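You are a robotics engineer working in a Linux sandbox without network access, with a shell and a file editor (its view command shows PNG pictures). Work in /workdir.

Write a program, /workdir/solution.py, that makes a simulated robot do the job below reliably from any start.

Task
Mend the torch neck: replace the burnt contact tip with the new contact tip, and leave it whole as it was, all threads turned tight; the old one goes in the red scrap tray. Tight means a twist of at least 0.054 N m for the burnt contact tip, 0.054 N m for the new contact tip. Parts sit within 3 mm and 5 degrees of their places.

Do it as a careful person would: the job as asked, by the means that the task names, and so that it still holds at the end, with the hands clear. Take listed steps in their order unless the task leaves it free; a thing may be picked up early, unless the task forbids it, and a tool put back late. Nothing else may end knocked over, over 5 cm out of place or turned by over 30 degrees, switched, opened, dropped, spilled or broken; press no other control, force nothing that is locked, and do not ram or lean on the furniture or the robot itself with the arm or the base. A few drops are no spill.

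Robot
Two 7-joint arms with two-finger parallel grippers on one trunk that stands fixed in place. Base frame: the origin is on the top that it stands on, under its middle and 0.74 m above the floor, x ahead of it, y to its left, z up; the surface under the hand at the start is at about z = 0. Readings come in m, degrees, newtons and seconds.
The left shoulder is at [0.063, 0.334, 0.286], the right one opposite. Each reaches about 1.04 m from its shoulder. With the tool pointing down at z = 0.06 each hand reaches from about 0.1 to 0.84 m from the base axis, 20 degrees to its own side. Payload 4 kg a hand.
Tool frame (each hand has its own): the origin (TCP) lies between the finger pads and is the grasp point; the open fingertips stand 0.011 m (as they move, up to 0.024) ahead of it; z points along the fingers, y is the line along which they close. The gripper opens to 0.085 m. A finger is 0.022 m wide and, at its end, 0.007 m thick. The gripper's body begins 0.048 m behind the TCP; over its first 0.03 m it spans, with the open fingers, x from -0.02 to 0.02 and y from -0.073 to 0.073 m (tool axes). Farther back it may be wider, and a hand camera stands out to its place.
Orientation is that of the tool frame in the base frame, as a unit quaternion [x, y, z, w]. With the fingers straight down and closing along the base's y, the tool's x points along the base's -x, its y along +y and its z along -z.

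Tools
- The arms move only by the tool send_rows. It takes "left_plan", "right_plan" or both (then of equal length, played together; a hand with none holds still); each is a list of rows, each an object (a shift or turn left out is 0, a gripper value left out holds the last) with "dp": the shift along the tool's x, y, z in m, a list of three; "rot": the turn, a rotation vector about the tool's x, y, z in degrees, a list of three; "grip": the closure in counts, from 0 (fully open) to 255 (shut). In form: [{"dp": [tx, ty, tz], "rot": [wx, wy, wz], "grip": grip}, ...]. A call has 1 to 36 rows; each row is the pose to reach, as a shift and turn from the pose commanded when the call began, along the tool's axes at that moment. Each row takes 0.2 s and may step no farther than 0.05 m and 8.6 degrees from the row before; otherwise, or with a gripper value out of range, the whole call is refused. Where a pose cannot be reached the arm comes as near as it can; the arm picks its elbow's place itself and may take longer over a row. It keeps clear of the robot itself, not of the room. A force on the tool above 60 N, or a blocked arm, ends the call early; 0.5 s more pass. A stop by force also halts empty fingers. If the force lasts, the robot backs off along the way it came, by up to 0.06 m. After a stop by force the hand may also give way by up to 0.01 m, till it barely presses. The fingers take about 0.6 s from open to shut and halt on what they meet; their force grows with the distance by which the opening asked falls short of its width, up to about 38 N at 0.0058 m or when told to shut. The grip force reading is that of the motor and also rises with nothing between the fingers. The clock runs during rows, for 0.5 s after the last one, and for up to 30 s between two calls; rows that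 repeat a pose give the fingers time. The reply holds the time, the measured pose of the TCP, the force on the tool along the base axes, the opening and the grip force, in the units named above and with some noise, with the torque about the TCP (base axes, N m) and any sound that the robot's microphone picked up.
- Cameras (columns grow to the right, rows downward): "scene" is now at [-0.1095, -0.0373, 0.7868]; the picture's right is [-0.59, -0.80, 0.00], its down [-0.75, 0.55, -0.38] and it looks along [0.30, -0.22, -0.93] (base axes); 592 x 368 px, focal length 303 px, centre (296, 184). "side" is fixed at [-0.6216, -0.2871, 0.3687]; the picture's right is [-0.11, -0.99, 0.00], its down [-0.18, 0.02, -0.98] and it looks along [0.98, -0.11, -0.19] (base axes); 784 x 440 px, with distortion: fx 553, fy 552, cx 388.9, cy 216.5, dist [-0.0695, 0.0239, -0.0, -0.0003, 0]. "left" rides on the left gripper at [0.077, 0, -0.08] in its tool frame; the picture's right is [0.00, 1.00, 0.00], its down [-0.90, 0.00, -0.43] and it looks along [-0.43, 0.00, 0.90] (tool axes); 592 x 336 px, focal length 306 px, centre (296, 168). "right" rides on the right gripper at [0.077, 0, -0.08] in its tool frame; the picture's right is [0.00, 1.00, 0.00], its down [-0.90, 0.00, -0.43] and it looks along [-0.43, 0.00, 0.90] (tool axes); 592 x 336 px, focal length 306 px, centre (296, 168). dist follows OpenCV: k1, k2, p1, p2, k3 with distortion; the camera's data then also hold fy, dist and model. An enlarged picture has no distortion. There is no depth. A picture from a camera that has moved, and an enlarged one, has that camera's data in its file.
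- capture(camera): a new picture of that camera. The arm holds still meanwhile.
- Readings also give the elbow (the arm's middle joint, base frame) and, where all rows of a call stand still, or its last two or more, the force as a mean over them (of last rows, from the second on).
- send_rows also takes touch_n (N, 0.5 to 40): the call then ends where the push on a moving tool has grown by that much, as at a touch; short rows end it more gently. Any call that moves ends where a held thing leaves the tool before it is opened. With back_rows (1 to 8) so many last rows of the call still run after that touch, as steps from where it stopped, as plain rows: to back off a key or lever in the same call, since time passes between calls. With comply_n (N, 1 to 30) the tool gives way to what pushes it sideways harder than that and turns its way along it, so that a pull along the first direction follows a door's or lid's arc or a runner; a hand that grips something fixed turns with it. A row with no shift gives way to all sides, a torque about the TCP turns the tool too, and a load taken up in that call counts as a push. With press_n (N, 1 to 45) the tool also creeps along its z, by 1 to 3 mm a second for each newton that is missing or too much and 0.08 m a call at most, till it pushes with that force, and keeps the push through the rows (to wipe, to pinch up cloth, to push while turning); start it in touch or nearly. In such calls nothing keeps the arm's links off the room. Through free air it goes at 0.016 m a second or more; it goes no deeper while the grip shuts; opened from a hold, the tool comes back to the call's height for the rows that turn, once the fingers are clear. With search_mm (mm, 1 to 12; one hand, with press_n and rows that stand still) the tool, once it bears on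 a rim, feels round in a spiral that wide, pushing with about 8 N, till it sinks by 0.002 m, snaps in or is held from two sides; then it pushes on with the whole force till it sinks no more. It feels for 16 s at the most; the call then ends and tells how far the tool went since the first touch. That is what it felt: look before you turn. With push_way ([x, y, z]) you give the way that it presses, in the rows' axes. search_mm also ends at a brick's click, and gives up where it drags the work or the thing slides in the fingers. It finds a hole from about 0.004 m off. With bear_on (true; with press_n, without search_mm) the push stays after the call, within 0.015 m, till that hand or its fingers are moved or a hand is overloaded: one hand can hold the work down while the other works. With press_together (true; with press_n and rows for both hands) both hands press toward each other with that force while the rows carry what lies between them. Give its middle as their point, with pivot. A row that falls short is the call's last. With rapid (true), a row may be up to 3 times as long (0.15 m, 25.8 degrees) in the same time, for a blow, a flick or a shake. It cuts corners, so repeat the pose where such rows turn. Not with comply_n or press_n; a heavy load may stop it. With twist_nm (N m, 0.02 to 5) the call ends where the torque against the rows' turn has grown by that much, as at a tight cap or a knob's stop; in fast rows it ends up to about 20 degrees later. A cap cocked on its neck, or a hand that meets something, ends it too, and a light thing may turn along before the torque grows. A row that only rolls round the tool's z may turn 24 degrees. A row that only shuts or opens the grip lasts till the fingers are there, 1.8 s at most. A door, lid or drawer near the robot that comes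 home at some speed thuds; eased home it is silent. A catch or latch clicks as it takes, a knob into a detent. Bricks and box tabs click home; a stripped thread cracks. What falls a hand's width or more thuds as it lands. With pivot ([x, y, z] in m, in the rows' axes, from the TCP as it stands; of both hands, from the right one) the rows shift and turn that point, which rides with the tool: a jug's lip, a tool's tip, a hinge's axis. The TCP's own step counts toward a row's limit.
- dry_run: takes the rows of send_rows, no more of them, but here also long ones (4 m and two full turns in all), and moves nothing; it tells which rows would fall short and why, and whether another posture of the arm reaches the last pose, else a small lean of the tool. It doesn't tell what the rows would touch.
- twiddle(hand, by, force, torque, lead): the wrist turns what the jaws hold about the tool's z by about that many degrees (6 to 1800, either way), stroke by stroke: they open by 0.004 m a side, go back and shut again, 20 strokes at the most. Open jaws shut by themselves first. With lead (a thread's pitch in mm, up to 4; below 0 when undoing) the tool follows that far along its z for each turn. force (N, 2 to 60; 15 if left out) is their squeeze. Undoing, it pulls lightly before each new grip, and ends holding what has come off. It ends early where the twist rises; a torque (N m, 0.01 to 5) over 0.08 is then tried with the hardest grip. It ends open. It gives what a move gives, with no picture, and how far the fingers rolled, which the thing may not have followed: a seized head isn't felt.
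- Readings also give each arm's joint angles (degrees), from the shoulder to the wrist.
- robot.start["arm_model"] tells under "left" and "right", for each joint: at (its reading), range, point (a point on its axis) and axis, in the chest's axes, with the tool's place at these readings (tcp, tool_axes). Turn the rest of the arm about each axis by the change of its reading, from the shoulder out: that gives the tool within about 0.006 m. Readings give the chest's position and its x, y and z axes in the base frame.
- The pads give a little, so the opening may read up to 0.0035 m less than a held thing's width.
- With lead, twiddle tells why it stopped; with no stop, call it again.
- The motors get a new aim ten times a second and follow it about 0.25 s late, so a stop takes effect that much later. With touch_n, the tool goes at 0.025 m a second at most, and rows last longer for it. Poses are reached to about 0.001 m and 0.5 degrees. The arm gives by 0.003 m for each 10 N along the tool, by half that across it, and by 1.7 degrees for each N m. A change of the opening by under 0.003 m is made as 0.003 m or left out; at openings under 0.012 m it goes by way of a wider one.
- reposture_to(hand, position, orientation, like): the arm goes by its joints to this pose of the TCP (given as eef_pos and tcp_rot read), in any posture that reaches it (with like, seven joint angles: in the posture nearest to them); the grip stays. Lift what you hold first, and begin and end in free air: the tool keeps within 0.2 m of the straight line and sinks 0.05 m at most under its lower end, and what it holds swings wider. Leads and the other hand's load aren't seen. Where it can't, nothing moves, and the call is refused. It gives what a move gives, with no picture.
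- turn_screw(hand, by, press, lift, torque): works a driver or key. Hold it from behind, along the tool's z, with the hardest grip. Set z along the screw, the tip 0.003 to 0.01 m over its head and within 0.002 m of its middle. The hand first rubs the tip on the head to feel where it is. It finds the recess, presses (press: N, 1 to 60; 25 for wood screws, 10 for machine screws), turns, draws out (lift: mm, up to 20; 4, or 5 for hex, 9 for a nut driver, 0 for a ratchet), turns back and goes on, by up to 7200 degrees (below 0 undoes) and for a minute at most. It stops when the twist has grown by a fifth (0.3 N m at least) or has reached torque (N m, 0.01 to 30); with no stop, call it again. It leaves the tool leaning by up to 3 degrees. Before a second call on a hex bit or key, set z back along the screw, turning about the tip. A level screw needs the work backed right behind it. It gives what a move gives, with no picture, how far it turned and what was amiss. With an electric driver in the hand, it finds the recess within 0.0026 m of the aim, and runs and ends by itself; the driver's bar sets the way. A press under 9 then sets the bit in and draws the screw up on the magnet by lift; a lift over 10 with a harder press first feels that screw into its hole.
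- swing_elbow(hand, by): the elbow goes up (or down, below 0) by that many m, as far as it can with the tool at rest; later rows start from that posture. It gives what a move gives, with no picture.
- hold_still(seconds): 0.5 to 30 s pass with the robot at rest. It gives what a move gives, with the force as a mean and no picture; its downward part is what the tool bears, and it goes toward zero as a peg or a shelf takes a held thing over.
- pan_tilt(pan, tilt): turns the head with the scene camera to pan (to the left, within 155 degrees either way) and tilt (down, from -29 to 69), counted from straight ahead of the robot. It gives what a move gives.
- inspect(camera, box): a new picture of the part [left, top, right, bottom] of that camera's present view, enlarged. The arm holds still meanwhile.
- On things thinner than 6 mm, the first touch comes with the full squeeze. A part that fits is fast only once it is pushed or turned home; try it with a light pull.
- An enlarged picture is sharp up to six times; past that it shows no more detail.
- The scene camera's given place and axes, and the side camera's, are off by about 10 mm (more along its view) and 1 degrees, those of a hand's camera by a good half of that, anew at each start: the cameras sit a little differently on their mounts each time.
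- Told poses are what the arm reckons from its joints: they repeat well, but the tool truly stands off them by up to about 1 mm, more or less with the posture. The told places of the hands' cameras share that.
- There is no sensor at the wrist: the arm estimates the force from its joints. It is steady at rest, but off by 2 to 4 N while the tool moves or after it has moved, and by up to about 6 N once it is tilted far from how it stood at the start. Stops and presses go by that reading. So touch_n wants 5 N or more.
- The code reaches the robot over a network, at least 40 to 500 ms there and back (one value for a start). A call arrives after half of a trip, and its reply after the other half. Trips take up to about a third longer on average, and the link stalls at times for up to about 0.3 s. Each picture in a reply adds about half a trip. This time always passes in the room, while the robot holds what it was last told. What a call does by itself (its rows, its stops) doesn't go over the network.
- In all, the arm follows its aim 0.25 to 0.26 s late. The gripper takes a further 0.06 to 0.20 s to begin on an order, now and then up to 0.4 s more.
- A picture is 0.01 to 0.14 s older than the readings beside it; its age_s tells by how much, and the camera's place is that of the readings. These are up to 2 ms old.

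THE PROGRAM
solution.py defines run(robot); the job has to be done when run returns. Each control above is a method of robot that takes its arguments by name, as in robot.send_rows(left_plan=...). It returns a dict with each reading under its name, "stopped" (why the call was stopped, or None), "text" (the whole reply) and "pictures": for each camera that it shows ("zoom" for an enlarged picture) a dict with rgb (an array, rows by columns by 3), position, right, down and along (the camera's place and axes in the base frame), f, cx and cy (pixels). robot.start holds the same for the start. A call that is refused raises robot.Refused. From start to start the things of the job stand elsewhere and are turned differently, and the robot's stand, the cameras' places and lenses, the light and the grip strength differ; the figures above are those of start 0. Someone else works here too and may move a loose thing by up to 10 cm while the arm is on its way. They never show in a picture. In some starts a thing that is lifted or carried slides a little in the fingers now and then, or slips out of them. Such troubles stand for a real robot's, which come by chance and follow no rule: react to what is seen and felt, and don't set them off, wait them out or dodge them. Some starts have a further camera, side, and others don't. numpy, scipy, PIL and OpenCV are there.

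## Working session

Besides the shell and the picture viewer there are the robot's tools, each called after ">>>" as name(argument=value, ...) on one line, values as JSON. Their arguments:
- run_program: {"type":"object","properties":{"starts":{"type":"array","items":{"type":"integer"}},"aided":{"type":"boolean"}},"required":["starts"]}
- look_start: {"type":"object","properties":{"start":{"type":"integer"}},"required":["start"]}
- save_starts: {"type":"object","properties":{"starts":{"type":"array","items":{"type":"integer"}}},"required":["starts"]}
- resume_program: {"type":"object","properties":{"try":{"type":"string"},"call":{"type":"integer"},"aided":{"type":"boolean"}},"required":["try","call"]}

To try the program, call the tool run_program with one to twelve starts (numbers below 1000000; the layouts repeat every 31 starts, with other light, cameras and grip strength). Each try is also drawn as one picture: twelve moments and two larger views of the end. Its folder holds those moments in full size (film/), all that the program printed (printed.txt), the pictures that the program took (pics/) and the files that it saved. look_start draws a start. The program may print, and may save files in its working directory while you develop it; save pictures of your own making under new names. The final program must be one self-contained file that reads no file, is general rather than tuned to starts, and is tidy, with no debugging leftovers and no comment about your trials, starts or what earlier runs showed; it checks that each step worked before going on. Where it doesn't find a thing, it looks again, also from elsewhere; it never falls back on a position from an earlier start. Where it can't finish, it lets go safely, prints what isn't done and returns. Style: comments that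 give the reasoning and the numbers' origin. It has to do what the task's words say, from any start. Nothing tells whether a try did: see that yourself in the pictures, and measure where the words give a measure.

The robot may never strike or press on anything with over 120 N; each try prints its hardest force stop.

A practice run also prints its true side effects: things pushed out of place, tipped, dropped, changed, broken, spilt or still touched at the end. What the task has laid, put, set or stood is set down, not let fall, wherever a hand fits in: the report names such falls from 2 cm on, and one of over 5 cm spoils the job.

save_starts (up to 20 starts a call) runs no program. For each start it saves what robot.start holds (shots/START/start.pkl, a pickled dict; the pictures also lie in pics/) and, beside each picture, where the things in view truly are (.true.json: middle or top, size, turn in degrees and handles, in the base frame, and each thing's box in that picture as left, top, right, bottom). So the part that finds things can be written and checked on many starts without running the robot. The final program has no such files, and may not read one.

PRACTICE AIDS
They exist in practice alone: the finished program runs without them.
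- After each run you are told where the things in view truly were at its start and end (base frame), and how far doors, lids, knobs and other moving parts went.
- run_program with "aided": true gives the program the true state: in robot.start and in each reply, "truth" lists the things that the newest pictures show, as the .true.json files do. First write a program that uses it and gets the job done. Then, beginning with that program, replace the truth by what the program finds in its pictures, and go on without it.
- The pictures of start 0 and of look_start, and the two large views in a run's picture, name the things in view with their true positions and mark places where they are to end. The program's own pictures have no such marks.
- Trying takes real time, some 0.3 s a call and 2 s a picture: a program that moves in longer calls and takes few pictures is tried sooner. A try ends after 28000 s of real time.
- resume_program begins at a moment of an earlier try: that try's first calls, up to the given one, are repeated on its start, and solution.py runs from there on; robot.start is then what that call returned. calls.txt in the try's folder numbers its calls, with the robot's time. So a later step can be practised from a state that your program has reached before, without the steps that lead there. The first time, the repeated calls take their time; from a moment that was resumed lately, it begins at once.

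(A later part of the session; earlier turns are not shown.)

View /workdir/o.png

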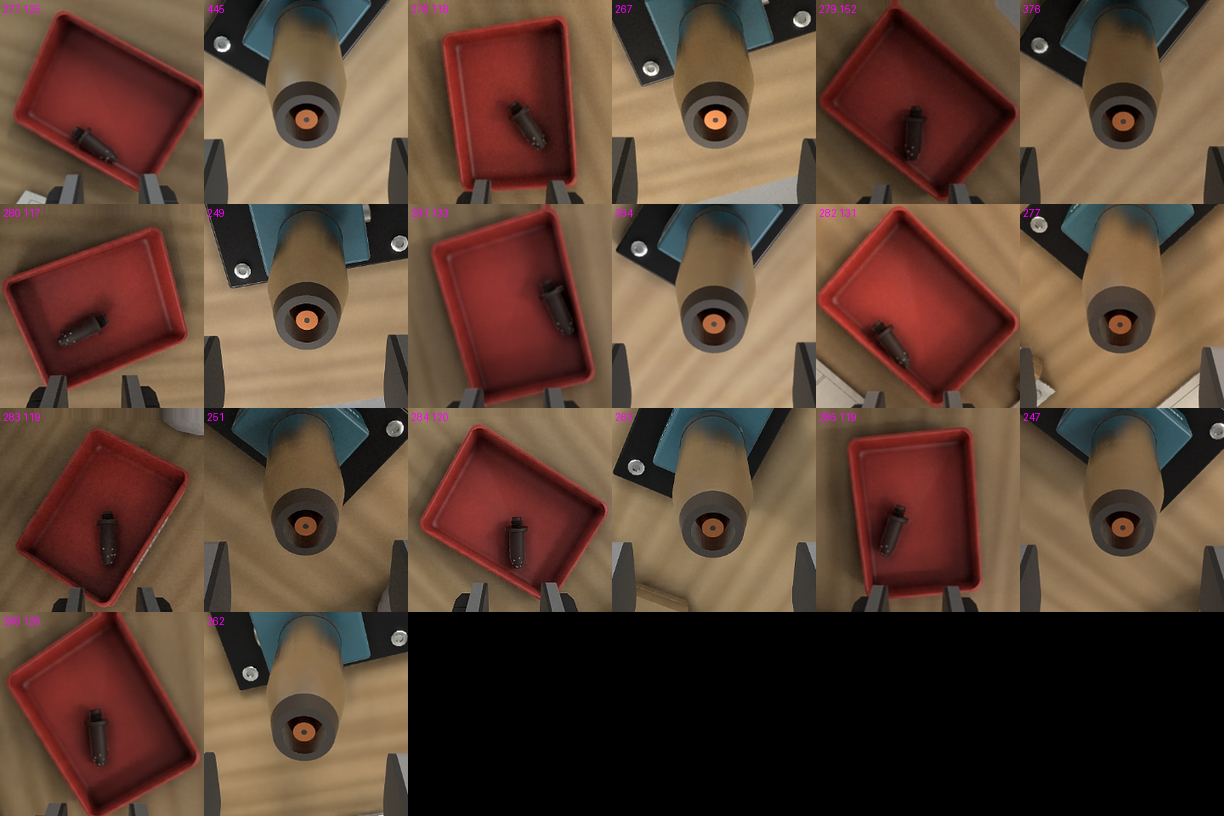

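View /workdir/runs/077_start277/film.png

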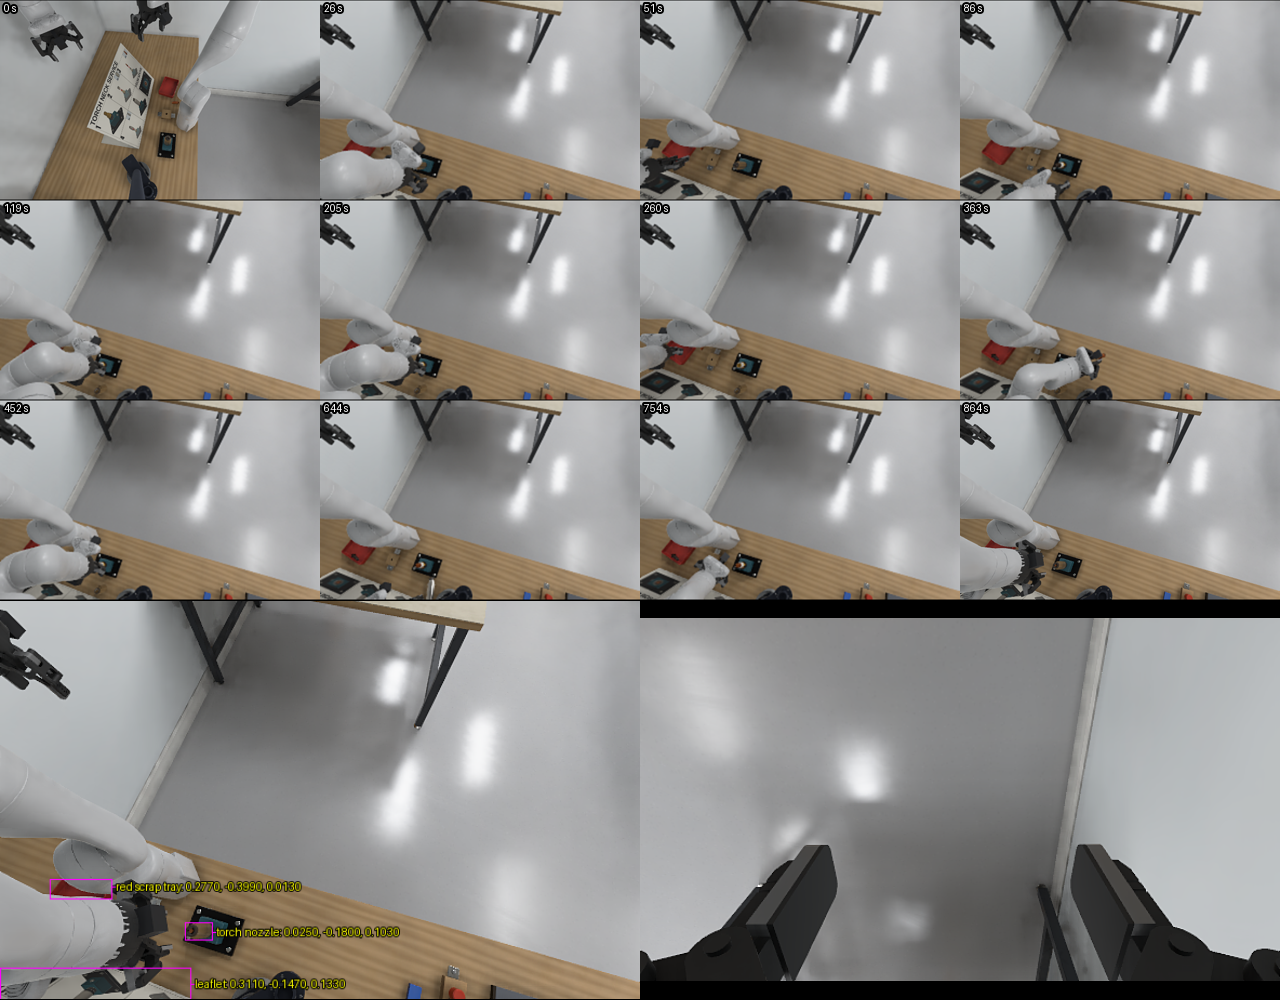

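```bash
cd /workdir && ls src && wc -l src/* && cat mk.sh && cat hooks.py | head -80 && sed -n 225,398p runs/077_start277/calls.txt | awk '{printf "%s:%s:%s ", $1,$2,$4} END{print ""}'
```

```text
0_head.py
a_geom.py
b_shapes.py
c_view.py
d_find.py
e_arm.py
f_hold.py
g_bench.py
h_hand.py
i_scout.py
j_job.py
    21 src/0_head.py
   140 src/a_geom.py
   145 src/b_shapes.py
   278 src/c_view.py
   213 src/d_find.py
   181 src/e_arm.py
   113 src/f_hold.py
   144 src/g_bench.py
   245 src/h_hand.py
   275 src/i_scout.py
   417 src/j_job.py
  2172 total
cat src/*.py > final.py; if [ "$1" = final ]; then cp final.py solution.py; else cat final.py hooks.py $1 > solution.py; fi; python3 -c "import solution"


# ======================= dev hooks
import re, time as _time, traceback as _tb, pickle as _pk
np.set_printoptions(precision=4, suppress=True, linewidth=220)
_log = open('log.txt', 'w'); _print = print
def log(*a): _print(*a, file=_log, flush=True)
def print(*a): _print(*a); log(*a)
def to_course(tcp, tool):
    hinge = np.cross(-UP, tool[:, 2])
    lean = hinge / (np.linalg.norm(hinge) + 1e-12) * np.arccos(np.clip(-tool[2, 2], -1, 1))
    return np.array([*tcp, *lean[:2], np.radians(bearing(Rotation.from_rotvec(-lean).apply(tool[:, 0])))])
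class _Spy:
    def __init__(s, robot):
        s.robot, s.start, s.Refused, s.truth, s.n, s.t = robot, robot.start, robot.Refused, {}, 0, 0; s.refused = 0
        s.truth.update({t['name']: t for t in robot.start.get('truth', [])})
    def __getattr__(s, name):
        def call(**kw):
            try: r = getattr(s.robot, name)(**kw)
            except s.Refused as e: log('  REFUSED', name, str(e)[:100], np.round(kw.get('position', 0), 3), np.round(kw.get('like', 0))); s.refused += 1; raise
            s.n += 1; s.t = r.get('time_s', s.t)
            s.truth.update({t['name']: t for t in r.get('truth', [])})
            extra = [l.replace("(left hand): the force on the tool changed by as much as was asked; the commanded pose now lies on the row's line, as far along as the tool got", 'TOUCH')
                     for l in r['text'].split('\n') if not l.startswith(('left_', 'right_', 'chest', 'head', 'time_s', 'left joints allow', 'right joints allow'))]
            opts = {k: v for k, v in kw.items() if not k.endswith('_plan') and k not in ('hand', 'lead', 'push_way')}
            if name in ('send_rows', 'twiddle', 'swing_elbow', 'reposture_to'):
                R = Rotation.from_quat(r['left_tcp_rot']).as_matrix(); c = to_course(np.array(r['left_eef_pos']), R)
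                log(f"  [{s.n}] {s.t:.0f}s {name[:5]}", len(kw.get('left_plan', [])), opts if opts and name != 'reposture_to' else '', c[:3], np.degrees(c[3:]).round(1), 'w', r['left_gripper_width'], 'F', r['left_ft_force'], 'q', np.round(r['left_joint angles']).astype(int), *extra)
                odd = [e for e in extra if not any(k in e for k in ('TOUCH', 'fingers rolled', 'strokes', 'heard: pop', 'heard: snap', 'come off', 'rose to'))]
                if odd: print(f'![{s.n}]', *[o[:140] for o in odd])
            elif name == 'dry_run':
                if 'every row' not in r['text']: log(f"  [{s.n}] dry", re.sub(r'row [\d, ]+', '', ' '.join(extra))[:260])
            elif name in ('capture', 'inspect'): log(f"  [{s.n}] {name}", kw['camera'])
            elif extra: log(f'  [{s.n}] {name}', *extra)
            return r
        return call
_TRUE = {'new contact tip': 'new contact tip', 'burnt contact tip': 'burnt contact tip', 'nozzle': 'torch nozzle'}
def _wrap(cls, name):
    f = getattr(cls, name)
    def g(self, *a, **k):
        t0 = _time.process_time()
        if name != 'go': log('>', name, *[x.name for x in a if isinstance(x, Part)])
        try: r = f(self, *a, **k)
        except Setback: raise
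        except Exception: print('FAULT', _tb.format_exc()[-500:]); raise
        if name == 'turn_tip': _notes.append('turn ' + r.split('stopped:')[-1].strip()[:22] if 'stopped' in r else 'turn NOSTOP')
        if name == 'rise_on_neck': _notes.append(f'rise {a[0].name[:3]} {r if r is None else round(r * 1e3, 1)}')
        if name == 'neck_offset': _notes.append(f'neck {(r * 1e3).round(1)}')
        if name == 'lay_out': _notes.append('laid')
        if name == 'calibrate': log('   bench', *[(k, getattr(self.bench, k)) for k in ('clamp', 'leaflet', 'holder', 'tray')], len(self.bench.spots))
        if name == 'calibrate' and self.bench.wall: _w = self.bench.wall[0]; _notes.append(f'wall {_w.centre @ _w.axes[:, 0] - .5:.3f} spots {len(self.bench.spots)}')
        if name == 'calibrate' and _spy.truth:
            T, b = _spy.truth, self.bench
            if 'leaflet' in T:
                L = T['leaflet']; true = np.array([*(np.array(L['centre']) - .0965 * level(L['yaw'] + 90))[:2], L['yaw']])
                _notes.append('leaf None' if b.leaflet is None else f'leaf {((b.leaflet - true)[:2] * 1e3).round()} {(b.leaflet[2] - true[2] + 180) % 360 - 180:.1f}')
            if 'scrap' in T: _notes.append('tray None' if b.tray is None else f"tray {((b.tray[:2] - T['scrap']['top'][:2]) * 1e3).round()}")
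            _notes.append('holder None' if b.holder is None else f'holder {((b.holder[:2] - place(np.array([.16, .02, 0]), [*T["torch nozzle"]["centre"][:2], T["torch nozzle"]["yaw"]])[:2]) * 1e3).round()}')
        if _time.process_time() - t0 > 1.5 and name in ('go', 'look_at', 'nozzle_spots', 'pick_up') or r is False or name in ('rise_on_neck', 'neck_offset', 'is_bare'):
            log('<', name, round(_time.process_time() - t0, 1), r if isinstance(r, (bool, float, np.bool_, np.ndarray)) else '')
        return r
    setattr(cls, name, g)
_notes = []
for _c in (Job, Scout):
    for _n in [n for n in vars(_c) if callable(getattr(_c, n)) and n not in ('__init__', 'arm_solids', 'scene_view', 'candidates', 'look_round', 'close_up', 'find', 'neck_holds', 'attempt', 'do', 'resting_poses')]: _wrap(_c, _n)
_wrap(Hand, 'go'); _wrap(Hand, 'look_at')
_fit_part = fit_part
def fit_part(views, part, pose, shift, lean, *a):
    r = _fit_part(views, part, pose, shift, lean, *a)
    if lean != 10:
        T = _spy.truth.get(_TRUE.get(part.name), {})
        log('   fit', part.name[:6], len(views), r[0][0], 'tilt', round(angle_between(r[0][1], UP), 1), 'to', round(bearing(r[0][1])), 'sup', round(r[1], 2), 'moved', ((r[0][0] - pose[0]) * 1e3).round(1), 'TRUE', T.get('centre'), T.get('tilt'))
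    return r
_calibrate = fit_camera_and_clamp
def fit_camera_and_clamp(*a):
    r = _calibrate(*a); log('   cal', r[0][:3] * 1e3, np.degrees(r[0][3:]), r[1], r[2]); return r
_views = []
_view = Hand.view
def _v(self, picture, calibrated):
    v = _view(self, picture, calibrated)
225:566.8:inspect 226:568.5:send_rows 227:575.1:send_rows 228:576.3:send_rows 229:577.1:send_rows 230:579.1:reposture_to 231:580.2:hold_still 232:581.3:hold_still 233:582.5:send_rows 234:584.1:reposture_to 235:585.2:hold_still 236:585.3:capture 237:589.0:reposture_to 238:590.1:hold_still 239:590.2:capture 240:591.4:hold_still 241:591.5:inspect 242:593.4:reposture_to 243:597.5:reposture_to 244:598.4:reposture_to 245:599.5:hold_still 246:599.6:inspect 247:603.7:send_rows 248:604.8:reposture_to 249:606.0:reposture_to 250:607.3:reposture_to 251:607.4:dry_run 252:608.5:hold_still 253:608.6:inspect 254:610.3:send_rows 255:612.9:send_rows 256:614.4:send_rows 257:615.4:send_rows 258:619.2:reposture_to 259:625.1:reposture_to 260:626.2:hold_still 261:627.3:hold_still 262:628.5:send_rows 263:630.8:reposture_to 264:631.9:hold_still 265:632.0:capture 266:637.0:reposture_to 267:638.2:hold_still 268:638.3:capture 269:639.6:hold_still 270:639.7:inspect 271:644.3:reposture_to 272:645.4:hold_still 273:645.5:inspect 274:649.4:send_rows 275:653.2:reposture_to 276:657.8:reposture_to 277:660.1:reposture_to 278:660.2:dry_run 279:661.4:hold_still 280:661.5:inspect 281:663.2:send_rows 282:665.8:send_rows 283:667.3:send_rows 284:668.3:send_rows 285:671.8:reposture_to 286:674.4:reposture_to 287:675.5:hold_still 288:676.6:hold_still 289:677.6:send_rows 290:679.4:reposture_to 291:680.5:hold_still 292:680.6:capture 293:681.9:hold_still 294:682.0:inspect 295:685.1:reposture_to 296:686.2:hold_still 297:686.3:inspect 298:687.6:send_rows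 299:689.9:reposture_to 300:690.0:dry_run 301:691.1:hold_still 302:691.2:inspect 303:693.0:send_rows 304:695.6:send_rows 305:697.3:send_rows 306:698.3:send_rows 307:704.4:reposture_to 308:712.7:reposture_to 309:713.8:reposture_to 310:713.9:dry_run 311:715.0:hold_still 312:715.0:capture 313:716.0:send_rows 314:718.7:send_rows 315:719.8:hold_still 316:721.3:send_rows 317:722.4:hold_still 318:723.4:send_rows 319:724.8:send_rows 320:726.1:reposture_to 321:727.2:reposture_to 322:728.1:reposture_to 323:729.2:hold_still 324:729.3:capture 325:730.8:reposture_to 326:732.4:reposture_to 327:733.5:reposture_to 328:734.6:hold_still 329:734.7:capture 330:736.0:hold_still 331:736.0:inspect 332:741.9:reposture_to 333:743.0:hold_still 334:743.1:inspect 335:747.9:reposture_to 336:750.8:reposture_to 337:752.5:reposture_to 338:752.6:dry_run 339:753.7:hold_still 340:753.8:inspect 341:755.5:send_rows 342:758.3:send_rows 343:760.0:send_rows 344:761.0:send_rows 345:767.6:reposture_to 346:770.4:reposture_to 347:772.2:reposture_to 348:775.1:reposture_to 349:777.3:reposture_to 350:777.4:dry_run 351:778.5:hold_still 352:778.6:capture 353:779.5:send_rows 354:783.7:send_rows 355:784.8:hold_still 356:785.8:send_rows 357:787.1:send_rows 358:788.9:reposture_to 359:790.0:hold_still 360:790.1:capture 361:791.4:hold_still 362:791.5:inspect 363:797.5:reposture_to 364:798.6:hold_still 365:798.8:inspect 366:800.3:reposture_to 367:803.8:reposture_to 368:806.6:reposture_to 369:806.7:dry_run 370:807.8:hold_still 371:807.9:inspect 372:809.4:send_rows 373:812.0:send_rows 374:813.5:send_rows 375:814.5:send_rows 376:818.8:reposture_to 377:823.4:reposture_to 378:825.1:reposture_to 379:825.2:dry_run 380:826.4:send_rows 381:834.4:send_rows 382:835.5:hold_still 383:836.5:send_rows 384:837.9:send_rows 385:839.7:reposture_to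 386:842.1:reposture_to 387:843.6:reposture_to 388:843.6:dry_run 389:845.1:send_rows 390:851.6:send_rows 391:853.2:send_rows 392:857.8:send_rows 393:859.2:send_rows 394:860.6:send_rows 395:861.6:reposture_to 396:862.7:hold_still 397:862.8:inspect 398:864.4:reposture_to 
```

```bash
cd /workdir && cat src/j_job.py
```

```text
# ---------------------------------------------------------------- the job

class Job:
    """Each step begins from what is known at the time, so that it can be begun again after a setback."""

    def __init__(self, robot):
        self.robot, self.scout = robot, Scout(robot)
        self.bench = self.scout.bench
        self.staged = []    # poses in which a part was laid out before
        # How the hand was turned when it drew a part off the neck and when it stood it on the bench.
        # Doing both alike on the way back leaves the part turned as it was.
        self.drawn_with, self.stood_with = {}, {}
        self.neck_bare = False      # whether the burnt tip is out
        self.loose_rise = None      # how high the new tip seemed to stand before it was screwed in

    @property
    def hand(self):
        return self.scout.hand

    def find(self, part):
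        """The part's pose, after a search if it has moved or was dropped."""
        if part not in self.bench.parts:
            self.scout.locate(part)
        return self.bench.parts[part]

    # ---- taking things

    def take(self, part, grips):
        """Shuts the jaws on a part with the first of these grips (tcp, tool, hold) that the arm can reach.
        Returns the way back out."""
        bench, hand = self.bench, self.hand
        if not grips:
            raise Setback(f'found no room to grip the {part.name}')
        before = bench.parts[part]
        length = 0.04 + part.length / 2 * upright(before)
        hand.set_opening(grips[0][2].opening)
        hover, tool, tcp, hold = hand.go_to_one(
            ((tcp + hand.way_out(tcp, tool, hold.opening, length, part), tool, tcp, hold) for tcp, tool, hold in grips),
            f'take the {part.name}')
        hand.set_opening(hold.opening)

        if not bench.over_neck(before):
            # Someone may have moved it while the arm was on its way.
            self.scout.look_again(part)
        after = bench.parts[part]
        swing = np.eye(3) if upright(before) else turn(UP, bearing(after[1]) - bearing(before[1]))
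        back, tcp, tool = swing @ (hover - tcp), after[0] + swing @ (tcp - before[0]), swing @ tool
        hand.slide(tcp + back * (1 - 0.02 / length), tool, step=0.005)
        if hand.feel(tcp, 8) > 0.003 or not hand.grasp(part, hold):
            hand.slide(hover)
            bench.forget(part)
            raise Setback(f'missed the {part.name}')
        return back

    def take_upright(self, part):
        hand, hold, stood = self.hand, top_hold(part), self.stood_with.pop(part, None)
        turns = best_turns(hand.chain, self.bench.solids(part, NEW_TIP, OLD_TIP, NECK), hold, (self.find(part)[0], UP))
        self.take(part, [(tcp, tool, hold) for tcp, tool in hand.ranked(turns, like=stood)[::2]])
        if stood is not None:
            self.drawn_with[part] = self.drawn_with[part] @ stood.T @ hand.tool

    def pick_up(self, part, *kinds):
        """Lifts a part off the bench: with the first kind of holds that there is room for, else any way that works."""
        bench, hand, scout = self.bench, self.hand, self.scout
        pose = self.find(part)
        if upright(pose):
            self.take_upright(part)
            hand.slide(hand.tcp + 0.015 * UP)
            return
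        if bench.gap_at(pose[0], part) < 0.05:
            # In a tight place a second view, from another side, pins it down better.
            hand.look_at(pose[0], 0.2, bench.sightings[part])
            scout.look_again(part)
        pose, solids = bench.parts[part], bench.solids(part)

        def grips():
            for holds in kinds:
                # Room counts most, then the holds' own order, then level jaws.
                roomy = [(gap - 0.001 * rank - 0.03 * abs(tool[2, 1]), tcp, tool, hold)
                         for rank, hold in enumerate(holds)
                         for gap, tcp, tool in best_turns(hand.chain, solids + [LOW_BENCH], hold, pose, 0.012)
                         if gap > 0.005]
                yield sorted(roomy, key=lambda grip: -grip[0])[:4]
            yield sorted(free_grips(hand.chain, [BENCH] + solids, part, pose, hand.rng),
                         key=lambda grip: 0.002 * hand.efforts([grip[1]], [grip[2]])[0] - grip[0])

        for choice in filter(None, grips()):
            with contextlib.suppress(NoWay):
                back = self.take(part, [grip[1:] for grip in choice])
                hand.slide(hand.tcp + 0.7 * back)
                return
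        raise NoWay(f'found no way to grip the {part.name}')

    def neck_holds(self, part, goal):
        """The slanted holds with which the hand has room to stand this part upright on the neck."""
        solids = self.bench.solids(NEW_TIP, OLD_TIP, NOZZLE, NECK)
        holds = slanted_holds(part)
        gaps = [min(best_turns(self.hand.chain, solids, hold, goal)[0][0], 0.012) for hold in holds]
        return [hold for hold, gap in zip(holds, gaps) if gap > max(gaps) - 0.002]

    def bring_to_neck(self, part, goal, height):
        """Brings a part upright to this height over its goal. A lying one is taken with the fingers aslant; where
        there is no room for that, it is first laid out in the open, if need be by way of a steeper hold."""
        bench, hand = self.bench, self.hand
        kinds = self.neck_holds(part, goal), slanted_holds(part, (74, 82, 90, 98))
        for _ in range(4):
            if hand.part is None:
                self.pick_up(part, *kinds)
            if hand.hold.slant < 66 and hand.hold.width == part.width:
                if part is NEW_TIP:
                    self.scout.measure_hold()
                turns = best_turns(hand.chain, bench.solids(NEW_TIP, NECK), hand.hold, goal)
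                turns = hand.ranked(turns, 0.004, 0.018, self.drawn_with.get(part))
                with contextlib.suppress(NoWay):
                    hand.go_to_one(((tcp + height * UP, tool, tcp) for tcp, tool in turns[::2]), 'the neck')
                    return
            try:
                self.lay_out(part, kinds[0])
            except NoWay:
                self.lay_out(part, kinds[1])
        raise Setback(f"couldn't get the right grip on the {part.name}")

    # ---- setting things down

    def lower(self, tcp, tool):
        """Lowers the held part by feel and lets go. It may have slid out by 2 cm, and so touch down early.
        The hand then backs off far enough to clear its top."""
        hand, part = self.hand, self.hand.part
        hand.slide(tcp + 0.028 * UP, tool)
        if hand.feel(tcp - 0.005 * UP) > 0.029:
            raise Setback(f'something is in the way of the {part.name}')
        hand.release()
        hand.withdraw(0.075 if part is NOZZLE else 0.05, part)

    def set_down(self, options):
        """Sets the held part on the bench at the first of these tool poses that the arm can reach."""
        bench, hand, part = self.bench, self.hand, self.hand.part
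        approaches = ((tcp + 0.04 * UP, tool, tcp) for tcp, tool in options)
        _, tool, tcp = hand.go_to_one(approaches, f'put down the {part.name}')
        spot = hand.part_pose()[0] * [1, 1, 0]
        if not self.scout.is_bare(spot):
            bench.spots = bench.spots[np.linalg.norm(bench.spots - spot, axis=1) > 0.05]
            raise Setback(f'something lies where the {part.name} was to go')
        self.lower(tcp, tool)

    def resting_poses(self, spot, leans):
        """Tool poses that rest the held part on this spot; the hand leans where the arm needs it to."""
        hand, tools = self.hand, leaning_tools(leans, 30)
        body = np.vstack(hand.skins()[-len(hand.part.solids):]) @ tools.transpose(0, 2, 1)
        tcps = spot - body.mean(1) * [1, 1, 0] - np.outer(body[..., 2].min(1), UP)
        gaps = room(hand.chain, self.bench.solids(), tcps + 0.002 * UP, tools, [hand.hold.opening])
        return hand.ranked(zip(gaps, tcps, tools))[::3]

    def put_aside(self):
        part, spots = self.hand.part, by_distance(self.bench.open_spots(0.04), self.hand.tcp)
        self.set_down(pose for spot in distinct(spots, 0.04) for pose in self.resting_poses(spot, ())[:2])
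        self.bench.forget(part)

    def lay_out(self, part, holds):
        """Lays the held part on the open bench so that one of these holds can take it.

        It may be rolled about its axis, and, where the hand has no room otherwise, touch down with one end first."""
        bench, hand = self.bench, self.hand
        solids, body = bench.solids() + [LOW_BENCH], np.vstack([solid.skin(0.004) for solid in part.solids])
        tilts, spins = (grid.ravel() for grid in np.meshgrid([0, 10, 20, 30], range(-48, 49, 4)))
        variants = Rotation.from_euler('YZ', np.column_stack([-tilts, spins]), degrees=True).as_matrix()

        def options():
            for pose in itertools.islice(staging_poses(hand.chain, bench, part, holds, hand.tcp, self.staged), 60):
                frames = frame(pose[1], UP) @ variants
                middles = pose[0] * [1, 1, 0] - np.outer((frames[:, 2] @ body.T).min(1), UP)
                tcp, tool = hand.hold.at(middles, frames)
                gaps = room(hand.chain, solids, tcp, tool, [hand.hold.opening])
                # In degrees of tilt: 1 mm of room is worth 2, and level jaws and steep fingers count too.
                worth = 2000 * gaps - tilts - 40 * np.abs(tool[:, 2, 1]) - 10 * tool[:, 2, 2]
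                i = np.argmax(np.where(gaps > 0.006, worth, -np.inf))
                if gaps[i] > 0.006:
                    self.staged.append(pose)
                    yield tcp[i], tool[i]
        self.set_down(options())
        bench.forget(part)

    def nozzle_spots(self):
        """Where the nozzle can stand: near the torch and not behind the leaflet, but 11 cm (the hand's half width
        with its camera) from all that the hand has yet to do there."""
        bench, goal = self.bench, NEW_TIP.standing(self.bench.clamp, TIP_LOOSE)
        busy = [goal[0], bench.parts.get(NEW_TIP, goal)[0]]
        staging = staging_poses(self.hand.chain, bench, NEW_TIP, self.neck_holds(NEW_TIP, goal), busy[-1])
        for middle, axis in itertools.islice(staging, 1):
            busy += [middle, middle + 0.05 * axis]
        spots = bench.open_spots(0.035, NOZZLE)
        worth = -np.linalg.norm(spots[:, :2] - bench.clamp[:2], axis=1) - 0.3 * hidden(spots, goal[0], bench.board())
        for point in busy:
            worth += 3 * np.minimum(np.linalg.norm(spots[:, :2] - point[:2], axis=1), 0.11)
        return distinct(spots[np.argsort(-worth)], 0.025)

    # ---- the threads

    def turn_tip(self, part, way, most, **how):
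        """Turns a tip in the neck (way 1 tightens, -1 undoes) till the robot tells why it stopped, or by `most`
        degrees, and returns what it told. Each call spans little, or it would swing the camera all round."""
        hand, hold = self.hand, top_hold(part)
        point = np.append(self.bench.clamp[:2], self.bench.parts[part][0][2] + hold.tcp[2])
        hand.set_opening(hold.opening)
        tool, span = hand.begin_turn(point + 0.045 * UP, point, 0.022, -way * np.array([150, 120, 90, 60]), part)
        if hand.feel(point, 8) > 0.003:
            raise Setback(f'the jaws met something on their way to the {part.name}')
        for turned in range(0, most, abs(span)):
            if turned:
                hand.slide(np.append(point[:2], hand.tcp[2]), tool)
            hand.note(self.robot.twiddle(hand=hand.side, by=-int(span), lead=way * PITCH_MM, **how))
            if 'stopped' in hand.told:
                break
        return hand.told

    def unscrew(self, part):
        """The thread is 5 mm long, or 1200 degrees, and a burnt tip wants the hardest squeeze to come loose.
        A light pull shows whether it is free."""
        hand = self.hand
        self.turn_tip(part, -1, 1350, force=40)
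        if not hand.grasp(part, top_hold(part)):
            self.bench.forget(part)
            raise Setback(f'missed the {part.name}')
        if hand.feel(hand.tcp + 0.012 * UP, 8) > 0.003:
            hand.release()
            raise Setback(f"the {part.name} didn't come off")
        hand.slide(hand.tcp + 0.013 * UP, step=0.005)

    def upright_at(self, middle):
        """The tool's pose that stands the held part upright there, with the hand turned as it now is."""
        hand = self.hand
        return hand.hold.at(middle, frame(UP, (hand.tool @ hand.hold.tool.T)[:, 0]))

    def insert(self):
        """Stands the new tip in the neck's bore, where its pilot has 1.2 mm of play. On the rim it is 3 mm higher."""
        hand, scout = self.hand, self.scout
        goal = NEW_TIP.standing(self.bench.clamp, TIP_LOOSE)[0]
        self.bring_to_neck(NEW_TIP, (goal, UP), 0.03)
        for height in (0.018, 0.008):
            scout.measure_hold()
            if angle_between(hand.part_pose()[1], UP) > 8:
                raise Setback('the new tip has swung round in the fingers')
            tcp, tool = self.upright_at(goal + (scout.neck_offset() if height < 0.01 else 0))
            hand.slide(tcp + height * UP, tool, step=0.003)
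        hand.feel(tcp - 0.003 * UP, 5)
        # Heights repeat to about 0.7 mm; more than half the rim's 3 mm means that it still stands on the rim.
        if hand.tcp[2] > tcp[2] + 0.0007:
            hand.feel_in()
        if hand.tcp[2] > tcp[2] + 0.0017:
            hand.slide(tcp + 0.02 * UP)
            raise Setback("the new tip didn't find the bore")
        hand.release()
        hand.slide(hand.tcp + 0.04 * UP)

    # ---- the steps

    def get_ready(self):
        """The new tip and the tray are found before anything is taken apart."""
        self.find(NEW_TIP)
        if self.bench.tray is None:
            self.scout.locate_tray()

    def take_off_nozzle(self):
        bench, hand = self.bench, self.hand
        if hand.part is None and not bench.over_neck(self.find(NOZZLE)):
            return
        spots = self.nozzle_spots()
        if hand.part is None:
            self.take_upright(NOZZLE)
            self.drawn_with[NOZZLE] = hand.tool
            # It leaves its seat at about 8 N. It must then clear the tip even if it has slid by 2 cm.
            hand.slide(hand.tcp + 0.012 * UP, step=0.004)
            hand.slide(hand.tcp + (TIP_SEAT + OLD_TIP.length - NOZZLE_SEAT + 0.016) * UP)
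        self.set_down(option for least in (0.012, 0.006) for spot in spots for option in hand.ranked(
            best_turns(hand.chain, bench.solids(), hand.hold, NOZZLE.standing(spot)), least)[:3:2])
        self.stood_with[NOZZLE], bench.parts[NOZZLE] = hand.tool, NOZZLE.standing(bench.parts[NOZZLE][0])
        self.scout.look_again(NOZZLE)

    def scrap_old_tip(self):
        bench, hand, scout = self.bench, self.hand, self.scout
        if hand.part is None:
            pose = self.find(OLD_TIP)
            self.neck_bare = not bench.over_neck(pose)
            try:
                # Even one that fell into the tray is taken up and laid down properly, if the fingers have room.
                (self.pick_up if self.neck_bare else self.unscrew)(OLD_TIP)
            except NoWay:
                if bench.tray is not None and bench.in_tray(pose[0]):
                    return
                raise
            self.neck_bare = True
        if bench.tray is None:
            scout.locate_tray()
        expected = bench.tray
        options = self.resting_poses(np.append(expected[:2], TRAY_FLOOR), (12, 24, 36, 48))
        _, tool, tcp = hand.go_to_one(((tcp + 0.06 * UP, tool, tcp) for tcp, tool in options), 'the scrap tray')
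        seen = find_tray([hand.overview()])
        if seen is None:
            scout.locate_tray(expected)
        else:
            bench.tray = seen
        if seen is None or np.linalg.norm(seen[:2] - expected[:2]) > 0.015:
            raise Setback("the scrap tray isn't where it was")
        self.lower(tcp + (seen - expected) * [1, 1, 0], tool)
        if not scout.tray_holds(OLD_TIP):
            bench.forget(OLD_TIP)
            raise Setback("the burnt tip doesn't show in the tray")

    def fit_new_tip(self):
        bench, hand, scout = self.bench, self.hand, self.scout
        if hand.part is None:
            scout.locate(NEW_TIP)
        if hand.part or not bench.over_neck(bench.parts[NEW_TIP]):
            self.insert()
            self.loose_rise = scout.rise_on_neck(NEW_TIP, bench.parts[NEW_TIP])
            if self.loose_rise is None:
                raise Setback("the new tip doesn't stand in the neck")
        # 0.1 N m is nearly twice what counts as tight, and a little short of where the pads slip.
        text = self.turn_tip(NEW_TIP, 1, 1500, force=20, torque=0.1)
        hand.withdraw(0.045, NEW_TIP)
        rise = scout.rise_on_neck(NEW_TIP, bench.parts[NEW_TIP])
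        if rise is None or 'rose to the torque' not in text:
            raise Setback("the new tip didn't come tight")
        # Seen from above, a height may be 3 mm off, but alike in both looks. So having sunk counts as well.
        thread = TIP_LOOSE - TIP_SEAT
        if rise > thread / 2 and (self.loose_rise or thread) - rise < thread / 2:
            self.unscrew(NEW_TIP)
            raise Setback('the new tip jammed above its seat')

    def refit_nozzle(self):
        bench, hand = self.bench, self.hand
        seat = NOZZLE.standing(bench.clamp, NOZZLE_SEAT)
        if hand.part or not bench.over_neck(self.find(NOZZLE)):
            self.bring_to_neck(NOZZLE, seat, TIP_SEAT + NEW_TIP.length - NOZZLE_SEAT + 0.028)
            tcp, tool = self.upright_at(seat[0])
            hand.slide(tcp + 0.09 * UP, tool, step=0.005)
            if hand.feel(tcp, 8) > 0.025:
                # It has caught on the tip's collar or on the diffuser.
                hand.feel_in()
                if hand.feel(np.append(hand.tcp[:2], tcp[2]), 8) > 0.025:
                    hand.slide(tcp + 0.1 * UP)
                    self.put_aside()    # to take it with a fresh grip
                    raise Setback("the nozzle didn't go over the diffuser")
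            if hand.hold.slant > 20:
                hand.release()
                hand.withdraw(0.075, NOZZLE)
        if hand.part is None:
            self.take_upright(NOZZLE)
        # The push fit snaps home at about 15 N.
        hand.slide(hand.tcp - 0.03 * UP, step=0.0015, touch_n=25)
        snapped = 'snap' in hand.told
        hand.release()
        hand.withdraw(0.075, NOZZLE)
        rise = self.scout.rise_on_neck(NOZZLE, bench.parts[NOZZLE])
        # It may be 3 mm off its seat. Its snap vouches for it where the measure is in doubt.
        if rise is None or rise > (0.0035 if snapped else 0.002):
            raise Setback("the nozzle isn't home")

    # ---- seeing it through

    def back_off(self):
        """After a setback, empty jaws let go of whatever they have shut on, and the hand gets some room."""
        hand = self.hand
        if hand is None:
            return
        hand.rest()
        if hand.part is None and hand.width < 0.04:
            hand.set_opening(max(hand.width + 0.008, 0.026))
        if clearance([BENCH] + self.bench.solids(), hand.skins(), hand.tcp[None], hand.tool[None], 0.02)[0] < 0.01:
            hand.withdraw(0.045)

    def attempt(self, step, tries=6):
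        """Whether a step worked in the end. Any fault counts as a setback, be it a refused call or a fit whose
        algebra fails on a useless picture, so that the robot is never left in the middle of a move."""
        for again in range(tries):
            try:
                if again:
                    self.back_off()
                step()
                return True
            except Exception as trouble:
                print('Setback:', trouble)
        return False

    def stand_clear(self):
        """Sets down what the hand may still hold, and lifts it clear of the work."""
        hand = self.hand
        if hand.part:
            self.put_aside()
        hand.go(np.append(hand.tcp[:2], max(hand.tcp[2], 0.27)), hand.tool)     # fingertips 10 cm over the nozzle

    def do(self):
        steps = [(self.scout.survey, 'find the torch'),
                 (self.scout.calibrate, 'measure the torch'),
                 (self.get_ready, 'find the new tip and the scrap tray'),
                 (self.take_off_nozzle, 'take off the nozzle'),
                 (self.scrap_old_tip, 'put the burnt tip in the scrap tray'),
                 (self.fit_new_tip, 'screw the new tip in tight'),
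                 (self.refit_nozzle, 'put the nozzle back on')]
        undone = []
        for i, (step, name) in enumerate(steps):
            if self.attempt(step):
                continue
            undone.append(name)
            # A burnt tip that is out, but not in the tray, doesn't keep the torch from being put together.
            if not (step == self.scrap_old_tip and self.neck_bare and self.attempt(self.stand_clear, 3)):
                undone += [name for _, name in steps[i + 1:]]
                break
        if self.hand:
            self.attempt(self.stand_clear, 3)
        print('Not done: ' + '; '.join(undone) if undone else 'The torch neck is mended.')


def run(robot):
    Job(robot).do()
```

```bash
cd /workdir && cat src/h_hand.py; sed -n 80,140p hooks.py
```

```text
# ---------------------------------------------------------------- the working hand

class Setback(Exception):
    """Something went otherwise than planned; the step can be tried again."""


class NoWay(Setback):
    """The arm found no clear way to where it was to go."""


class Hand:
    def __init__(self, robot, side, bench):
        self.robot, self.side, self.bench = robot, side, bench
        self.chain = Chain(robot.start, side)
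        self.rng = np.random.default_rng(0)
        self.part = self.hold = None    # what it holds, and how
        self.trail = []                 # the postures that it came by, latest first
        self.camera_error, self.tint = np.zeros(6), None
        self.lens = View(robot.start['pictures'][side], None)
        self.note(robot.start)

    def note(self, reply):
        self.told, self.stopped = reply['text'], reply['stopped']
        self.read(reply)

    def read(self, reply):
        self.tcp = np.array(reply[self.side + '_eef_pos'])
        self.tool = Rotation.from_quat(reply[self.side + '_tcp_rot']).as_matrix()
        self.joints = np.radians(reply[self.side + '_joint angles'])
        self.width = reply[self.side + '_gripper_width']

    # ---- jaws

    def rest(self):
        """Lets the arm come to rest. The jaws shut further if their load has slipped out."""
        self.read(self.robot.hold_still(seconds=0.5))
        if self.part and self.width < self.part.width / 2:
            part, self.part = self.part, None
            self.bench.last_seen[part] = self.part_pose()
            raise Setback(f'the {part.name} slipped out of the fingers')

    def moved(self, reply):
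        self.note(reply)
        if self.part and (self.stopped or self.width < self.part.width / 2):
            self.rest()

    def send(self, rows, **options):
        self.moved(self.robot.send_rows(**{self.side + '_plan': rows}, **options))

    def part_pose(self):
        axes = self.tool @ self.hold.tool.T
        return self.tcp - axes @ self.hold.tcp, axes[:, 2]

    def set_opening(self, opening):
        if abs(opening - self.width) > 0.001:
            self.send([{'grip': int(np.clip(round(255 * (1 - opening / FULL_OPENING)), 0, 255))}])

    def grasp(self, part, hold):
        self.send([{'grip': 255}])
        if self.width < part.width - 0.0055:    # the pads give by up to 3.5 mm
            self.set_opening(hold.opening)
            return False
        self.part, self.hold = part, hold
        self.bench.forget(part)
        return True

    def release(self):
        self.bench.parts[self.part], self.part = self.part_pose(), None
        self.set_opening(max(self.hold.opening, self.width + 0.01))

    def skins(self):
        skins = hand_skins(round(self.width, 3))
        if self.part:
            skins = skins + [(solid.skin(0.005) - self.hold.tcp) @ self.hold.tool for solid in self.part.solids]
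        return skins

    # ---- short moves

    def rows(self, tcps, tools):
        """Rows count from the pose last commanded. Reckoning them from the measured one makes up for the sag."""
        turns = Rotation.from_matrix(self.tool.T @ tools).as_rotvec(degrees=True)
        return [{'dp': list(shift), 'rot': list(rot)} for shift, rot in zip((tcps - self.tcp) @ self.tool, turns)]

    def straight_rows(self, tcp, tool, step):
        """Rows of this length to a pose, turning at most 8 degrees each."""
        whole = Rotation.from_matrix(self.tool.T @ tool).as_rotvec()
        count = max(min(np.linalg.norm(tcp - self.tcp) / step, 36), np.degrees(np.linalg.norm(whole)) / 8, 1)
        shares = np.linspace(0, 1, int(np.ceil(count)) + 1)[1:, None]
        tools = self.tool @ Rotation.from_rotvec(shares * whole).as_matrix()
        return self.rows(self.tcp + shares * (tcp - self.tcp), tools)

    def allows(self, rows):
        """Whether the robot, which keeps its own distance from its body, would follow these rows."""
        return 'every row is in reach' in self.robot.dry_run(**{self.side + '_plan': rows})['text']

    def slide(self, tcp, tool=None, step=0.02, **options):
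        """A short straight move. The joints stick within a millimetre, so fine aiming is done on the way."""
        self.send(self.straight_rows(tcp, self.tool if tool is None else tool, step), **options)

    def feel(self, tcp, force=6.0):
        """Goes straight there unless it touches something first, and returns how far short it stopped.

        The force reading drifts by 2 to 4 N in motion, so an early touch is tried again, harder."""
        way = unit(tcp - self.tcp)
        self.slide(tcp, step=0.002, touch_n=force)
        if self.stopped and (tcp - self.tcp) @ way > 0.007:
            self.slide(tcp, step=0.002, touch_n=force + 3)
        return (tcp - self.tcp) @ way

    def feel_in(self):
        """Feels round in a spiral till the held part sinks into its place. It finds that from 5 mm off."""
        self.send([{}] * 2, press_n=6, search_mm=5, push_way=list(-UP @ self.tool))

    def way_out(self, tcp, tool, opening, length, *without):
        """The roomier way to or from a grip: along the fingers, or upward within the plane of the pads."""
        ways = [-length * tool[:, 2], length * unit(UP - tool[:, 1] * tool[2, 1])]
        gaps = [clearance(self.bench.solids(*without), hand_skins(opening), np.linspace(tcp, tcp + way, 8)[1:],
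                          np.tile(tool, (7, 1, 1)), 0.008).min() for way in ways]
        return ways[int(gaps[1] > gaps[0] + 0.001)]

    def withdraw(self, length, *without):
        self.slide(self.tcp + self.way_out(self.tcp, self.tool, round(self.width, 3), length, *without))

    # ---- long moves

    def efforts(self, tcps, tools):
        """How far the arm has to go to each of these poses."""
        return travel(self.joints, self.chain.posture(np.array(tcps), np.array(tools))[0])

    def ranked(self, turns, least=0.003, plenty=0.012, like=None):
        """Of these (gap, tcp, tool), the poses with enough room: any with the axes `like` first, then the handiest."""
        turns = [option for option in turns if option[0] > least]
        if not turns:
            return []
        gaps, tcps, tools = zip(*turns)
        costs = self.efforts(tcps, tools) - 80 * np.minimum(gaps, plenty)
        if like is not None:
            costs -= 100 * (np.abs(np.array(tools) - like).max((1, 2)) < 0.08)
        return [turns[i][1:] for i in np.argsort(costs)]

    def swing(self, joints, tcp, tool):
        """One leg of a route. Close to its own body the robot refuses to go by its joints, but follows rows."""
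        self.trail = [self.joints] + self.trail[:15]
        try:
            self.moved(self.robot.reposture_to(hand=self.side, position=list(tcp), like=list(np.degrees(joints)),
                                               orientation=list(Rotation.from_matrix(tool).as_quat())))
        except self.robot.Refused:
            tcps, tools, _, _ = self.chain.forward(trace(np.array([self.joints, joints]), 0.013))
            shares = np.linspace(0, 1, len(tcps))[:, None]
            rows = self.rows(tcps + (1 - shares) * (self.tcp - tcps[0]) + shares * (tcp - tcps[-1]), tools)[1:]
            if len(rows) > 36 or not self.allows(rows):
                return False
            self.send(rows)
        if self.stopped:
            raise Setback(f'the arm was stopped on its way ({self.stopped})')
        return True

    def go(self, tcp, tool, then=None):
        """Goes there by a clear route. True if it got there, and can slide on to the point `then`.

        Where the robot refuses a leg, the next route keeps wider of its body."""
        solids, then = [BENCH] + self.bench.solids(), tcp if then is None else then
        goal = self.chain.easy_posture(solids, np.array([tcp, then]), np.array([tool, tool]))
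        for wider in (0, 0.015, 0.03) if goal is not None else ():
            body = [solid.grown(wider) for solid in self.bench.robot + self.chain.column] if wider else []
            corners = plan_route(self.chain, solids + body, self.skins(), [self.joints] + self.trail, goal,
                                 self.bench.hazard if self.part else None, self.rng)
            if corners is None:
                break
            if all(self.swing(*corner) for corner in zip(corners[:-1], *self.chain.forward(corners)[:2])):
                if self.swing(goal, tcp, tool):
                    return then is tcp or self.allows(self.straight_rows(then, tool, 0.02))
        return False

    def go_to_one(self, options, purpose):
        """Tries the options (hover point, tool axes, final point, anything) in turn, and returns the one taken."""
        for option in itertools.islice(options, 12):
            if self.go(*option[:3]):
                return option
        raise NoWay(f'found no way to {purpose}')

    def begin_turn(self, hover, point, opening, spans, *without):
        """Hovers upright where the hand has room, at the point, to turn by one of these spans (degrees, to the
        left above 0). Returns its axes and that span."""
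        tools = np.array([pointing_down(yaw) for yaw in range(0, 360, 10)])
        points = np.tile(point, (len(tools), 1))
        gaps = room(self.chain, self.bench.solids(*without), points, tools, [opening], 0.03)
        gaps[self.chain.posture(points, tools)[1] < JOINT_MARGIN] = -1
        for span in spans:
            least = np.min([np.roll(gaps, -np.sign(span) * k) for k in range(abs(span) // 10 + 1)], axis=0)
            for _, tool in self.ranked(zip(least, points, tools), 0.002, 0.015)[:6:2]:
                stroke = np.array([turn(UP, share * span) @ tool for share in np.linspace(0, 1, 9)])
                if self.go(hover, tool) and self.allows(self.rows(points[:9], stroke)):
                    return tool, span
        raise NoWay('found no room to turn the hand over the neck')

    # ---- its camera

    def view(self, picture, calibrated):
        """The told TCP and the nominal mount place the camera more steadily than the picture's own data."""
        if self.tint is None:
            self.tint = bench_tint(picture)
        view = View(picture, self.tint)
        tool = view.axes @ CAMERA_AXES.T
        view.position = self.tcp + tool @ CAMERA_PLACE
        view.screens = [solid.moved(self.tcp, tool).grown(0.0005 if calibrated else 0.006)
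                        for solid in finger_solids(self.width)]
        view.screens += [solid.grown(0.002) for solid in self.bench.robot + self.chain.column]
        return view.remounted(self.camera_error) if calibrated else view

    def overview(self, calibrated=True):
        self.rest()
        view = self.view(self.robot.capture(camera=self.side)['pictures'][self.side], calibrated)
        if self.part:
            view.screens += [solid.grown(0.004) for solid in self.part.solids_at(self.part_pose())]
        return view

    def close_up(self, point, radius, calibrated=True):
        """An enlarged picture of what lies within the radius of a point."""
        self.rest()
        self.lens.position, self.lens.axes = self.tcp + self.tool @ CAMERA_PLACE, self.tool @ CAMERA_AXES
        window = self.lens.remounted(self.camera_error).window(point, radius)
        return self.view(self.robot.inspect(camera=self.side, box=window)['pictures']['zoom'], calibrated)

    def look_at(self, point, reach, avoiding=()):
        """Brings the camera to where it sees all round the point, steeply, and not as the given views did."""
        tools = np.tile(leaning_tools((18, 36), 45), (2, 1, 1))
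        distances = np.repeat([reach, reach + 0.08], len(tools) // 2)
        sights = tools @ turn([0, 1, 0], -18)[:, 2]     # a little above the picture's middle, clear of the fingers
        eyes = point - distances[:, None] * sights
        tcps = eyes - tools @ CAMERA_PLACE
        solids = self.bench.solids()
        gaps = room(self.chain, solids, tcps, tools, [round(self.width, 3)], 0.02)
        around, efforts = point + ring(0.018, 0.004, n=8), self.efforts(tcps, tools)
        screens = [solid for solid in solids + self.chain.column if solid.distance(point) > 0.002]

        def cost(i):
            """In metres of the hand's travel: near, steep, roomy, unscreened and fresh views are worth a detour."""
            return (efforts[i] + 2 * distances[i] + 1.5 * sights[i, 2] - 10 * gaps[i]
                    + 1.5 * hidden(around, eyes[i], screens).mean()
                    + sum(angle_between(sights[i], point - view.position) < 22 for view in avoiding))
        order = sorted(np.flatnonzero((gaps > 0.008) & (sights[:, 2] < -0.7)), key=cost)
        self.go_to_one(((tcps[i], tools[i], None) for i in order), 'look there')
    v = _view(self, picture, calibrated)
    _views.append(dict(n=_spy.n, picture={k: (cv2.imencode('.png', x)[1] if k == 'rgb' else x) for k, x in picture.items()}, tcp=self.tcp, width=self.width, error=self.camera_error, tint=self.tint, truth=dict(_spy.truth)))
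    return v
Hand.view = _v
_run = run
def run(robot):
    global _spy
    _spy = _Spy(robot)
    try: _run(_spy)
    except Exception: print(_tb.format_exc()[-700:])
    _pk.dump(_views, open('views.pkl', 'wb'))
    print('END', _spy.t, 's', _spy.n, 'calls', _spy.refused, 'refused; cpu', round(_time.process_time()), '|', *_notes)
```

```bash
cd /workdir && cmp solution.py final_075.py && sh mk.sh && ls runs/077_start277/pics | sed -n '225,330p' | tr '\n' ' ' | cut -c1-1500; cat mont.py
```

```text
import sys
from PIL import Image, ImageDraw
def mont(files,out,cols,scale=1.0,labels=None):
    ims=[Image.open(f).convert('RGB') if isinstance(f,str) else Image.fromarray(f) for f in files]
    w=int(max(i.width for i in ims)*scale); h=int(max(i.height for i in ims)*scale)
    rows=(len(ims)+cols-1)//cols
    M=Image.new('RGB',(w*cols,h*rows))
    for k,i in enumerate(ims):
        i=i.resize((int(i.width*scale),int(i.height*scale)),Image.LANCZOS)
        ImageDraw.Draw(i).text((3,3),labels[k] if labels else str(k),fill=(255,0,255))
        M.paste(i,((k%cols)*w,(k//cols)*h))
    M.save(out)
if __name__=='__main__':
    mont(sys.argv[4:],sys.argv[1],int(sys.argv[2]),float(sys.argv[3]),[f[-28:] for f in sys.argv[4:]])
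```

>>> run_program(starts=[277,279], aided=true)

```text
start 277: the program ran to its end; ended at 584 s after 231 calls; force stops 0; side effects: none; picture: runs/078_start277/film.png
truly, at the start (base frame, m): new contact tip middle [0.176, -0.364, 0.008], turned 50.0 degrees; torch nozzle middle [0.025, -0.18, 0.103], turned -45.0 degrees; scrap top [0.277, -0.398, 0.004], turned -58.0 degrees; leaflet middle [0.307, -0.148, 0.133], turned -47.0 degrees; red scrap tray middle [0.277, -0.398, 0.013], turned -58.0 degrees
truly, at the end (base frame, m): new contact tip middle [0.025, -0.18, 0.119], turned -8.0 degrees; torch nozzle middle [0.025, -0.18, 0.103], turned -45.0 degrees; leaflet middle [0.307, -0.148, 0.133], turned -47.0 degrees; red scrap tray middle [0.277, -0.398, 0.013], turned -58.0 degrees
The torch neck is mended.
END 583.7 s 231 calls 0 refused; cpu 25 | wall 0.415 spots 2004 leaf [0. 4.] 0.5 tray [ 7. -4.] holder [1. 2.] turn it has come off its th laid neck [-0.   0.1 -0. ] rise new 5.0 turn the twist at the wrist rise new 0.6 rise noz 0.0

start 279: the program ran to its end; ended at 605 s after 253 calls; force stops 0; side effects: none; picture: runs/078_start279/film.png
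truly, at the start (base frame, m): new contact tip middle [0.113, -0.144, 0.008], turned -159.0 degrees; torch nozzle middle [0.025, -0.18, 0.103], turned -45.0 degrees; scrap top [0.205, -0.433, 0.004], turned -39.0 degrees; leaflet middle [0.355, -0.051, 0.133], turned -28.0 degrees; red scrap tray middle [0.205, -0.433, 0.013], turned -39.0 degrees
truly, at the end (base frame, m): gas diffuser middle [0.025, -0.18, 0.091], turned -44.0 degrees; new contact tip middle [0.025, -0.18, 0.119], turned 16.0 degrees; torch nozzle middle [0.025, -0.18, 0.103], turned -45.0 degrees; scrap top [0.205, -0.433, 0.004], turned -39.0 degrees; leaflet middle [0.355, -0.051, 0.133], turned -28.0 degrees; red scrap tray middle [0.205, -0.433, 0.013], turned -39.0 degrees
![152] heard: thud stopped (left hand): the held thing left the tool; the commanded pose is now the measured one
Setback: the new contact tip slipped out of the fingers
![191] the left tool went since the first touch: [-0.0012, -0.0003, -0.0012]
The torch neck is mended.
END 605.4 s 253 calls 0 refused; cpu 25 | wall 0.409 spots 2302 leaf [-0.  5.] 0.0 tray None holder [1. 2.] turn it has come off its th laid neck [-0.   0.3 -0. ] rise new 6.3 turn the twist at the wrist rise new 0.5 rise noz -0.0
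```

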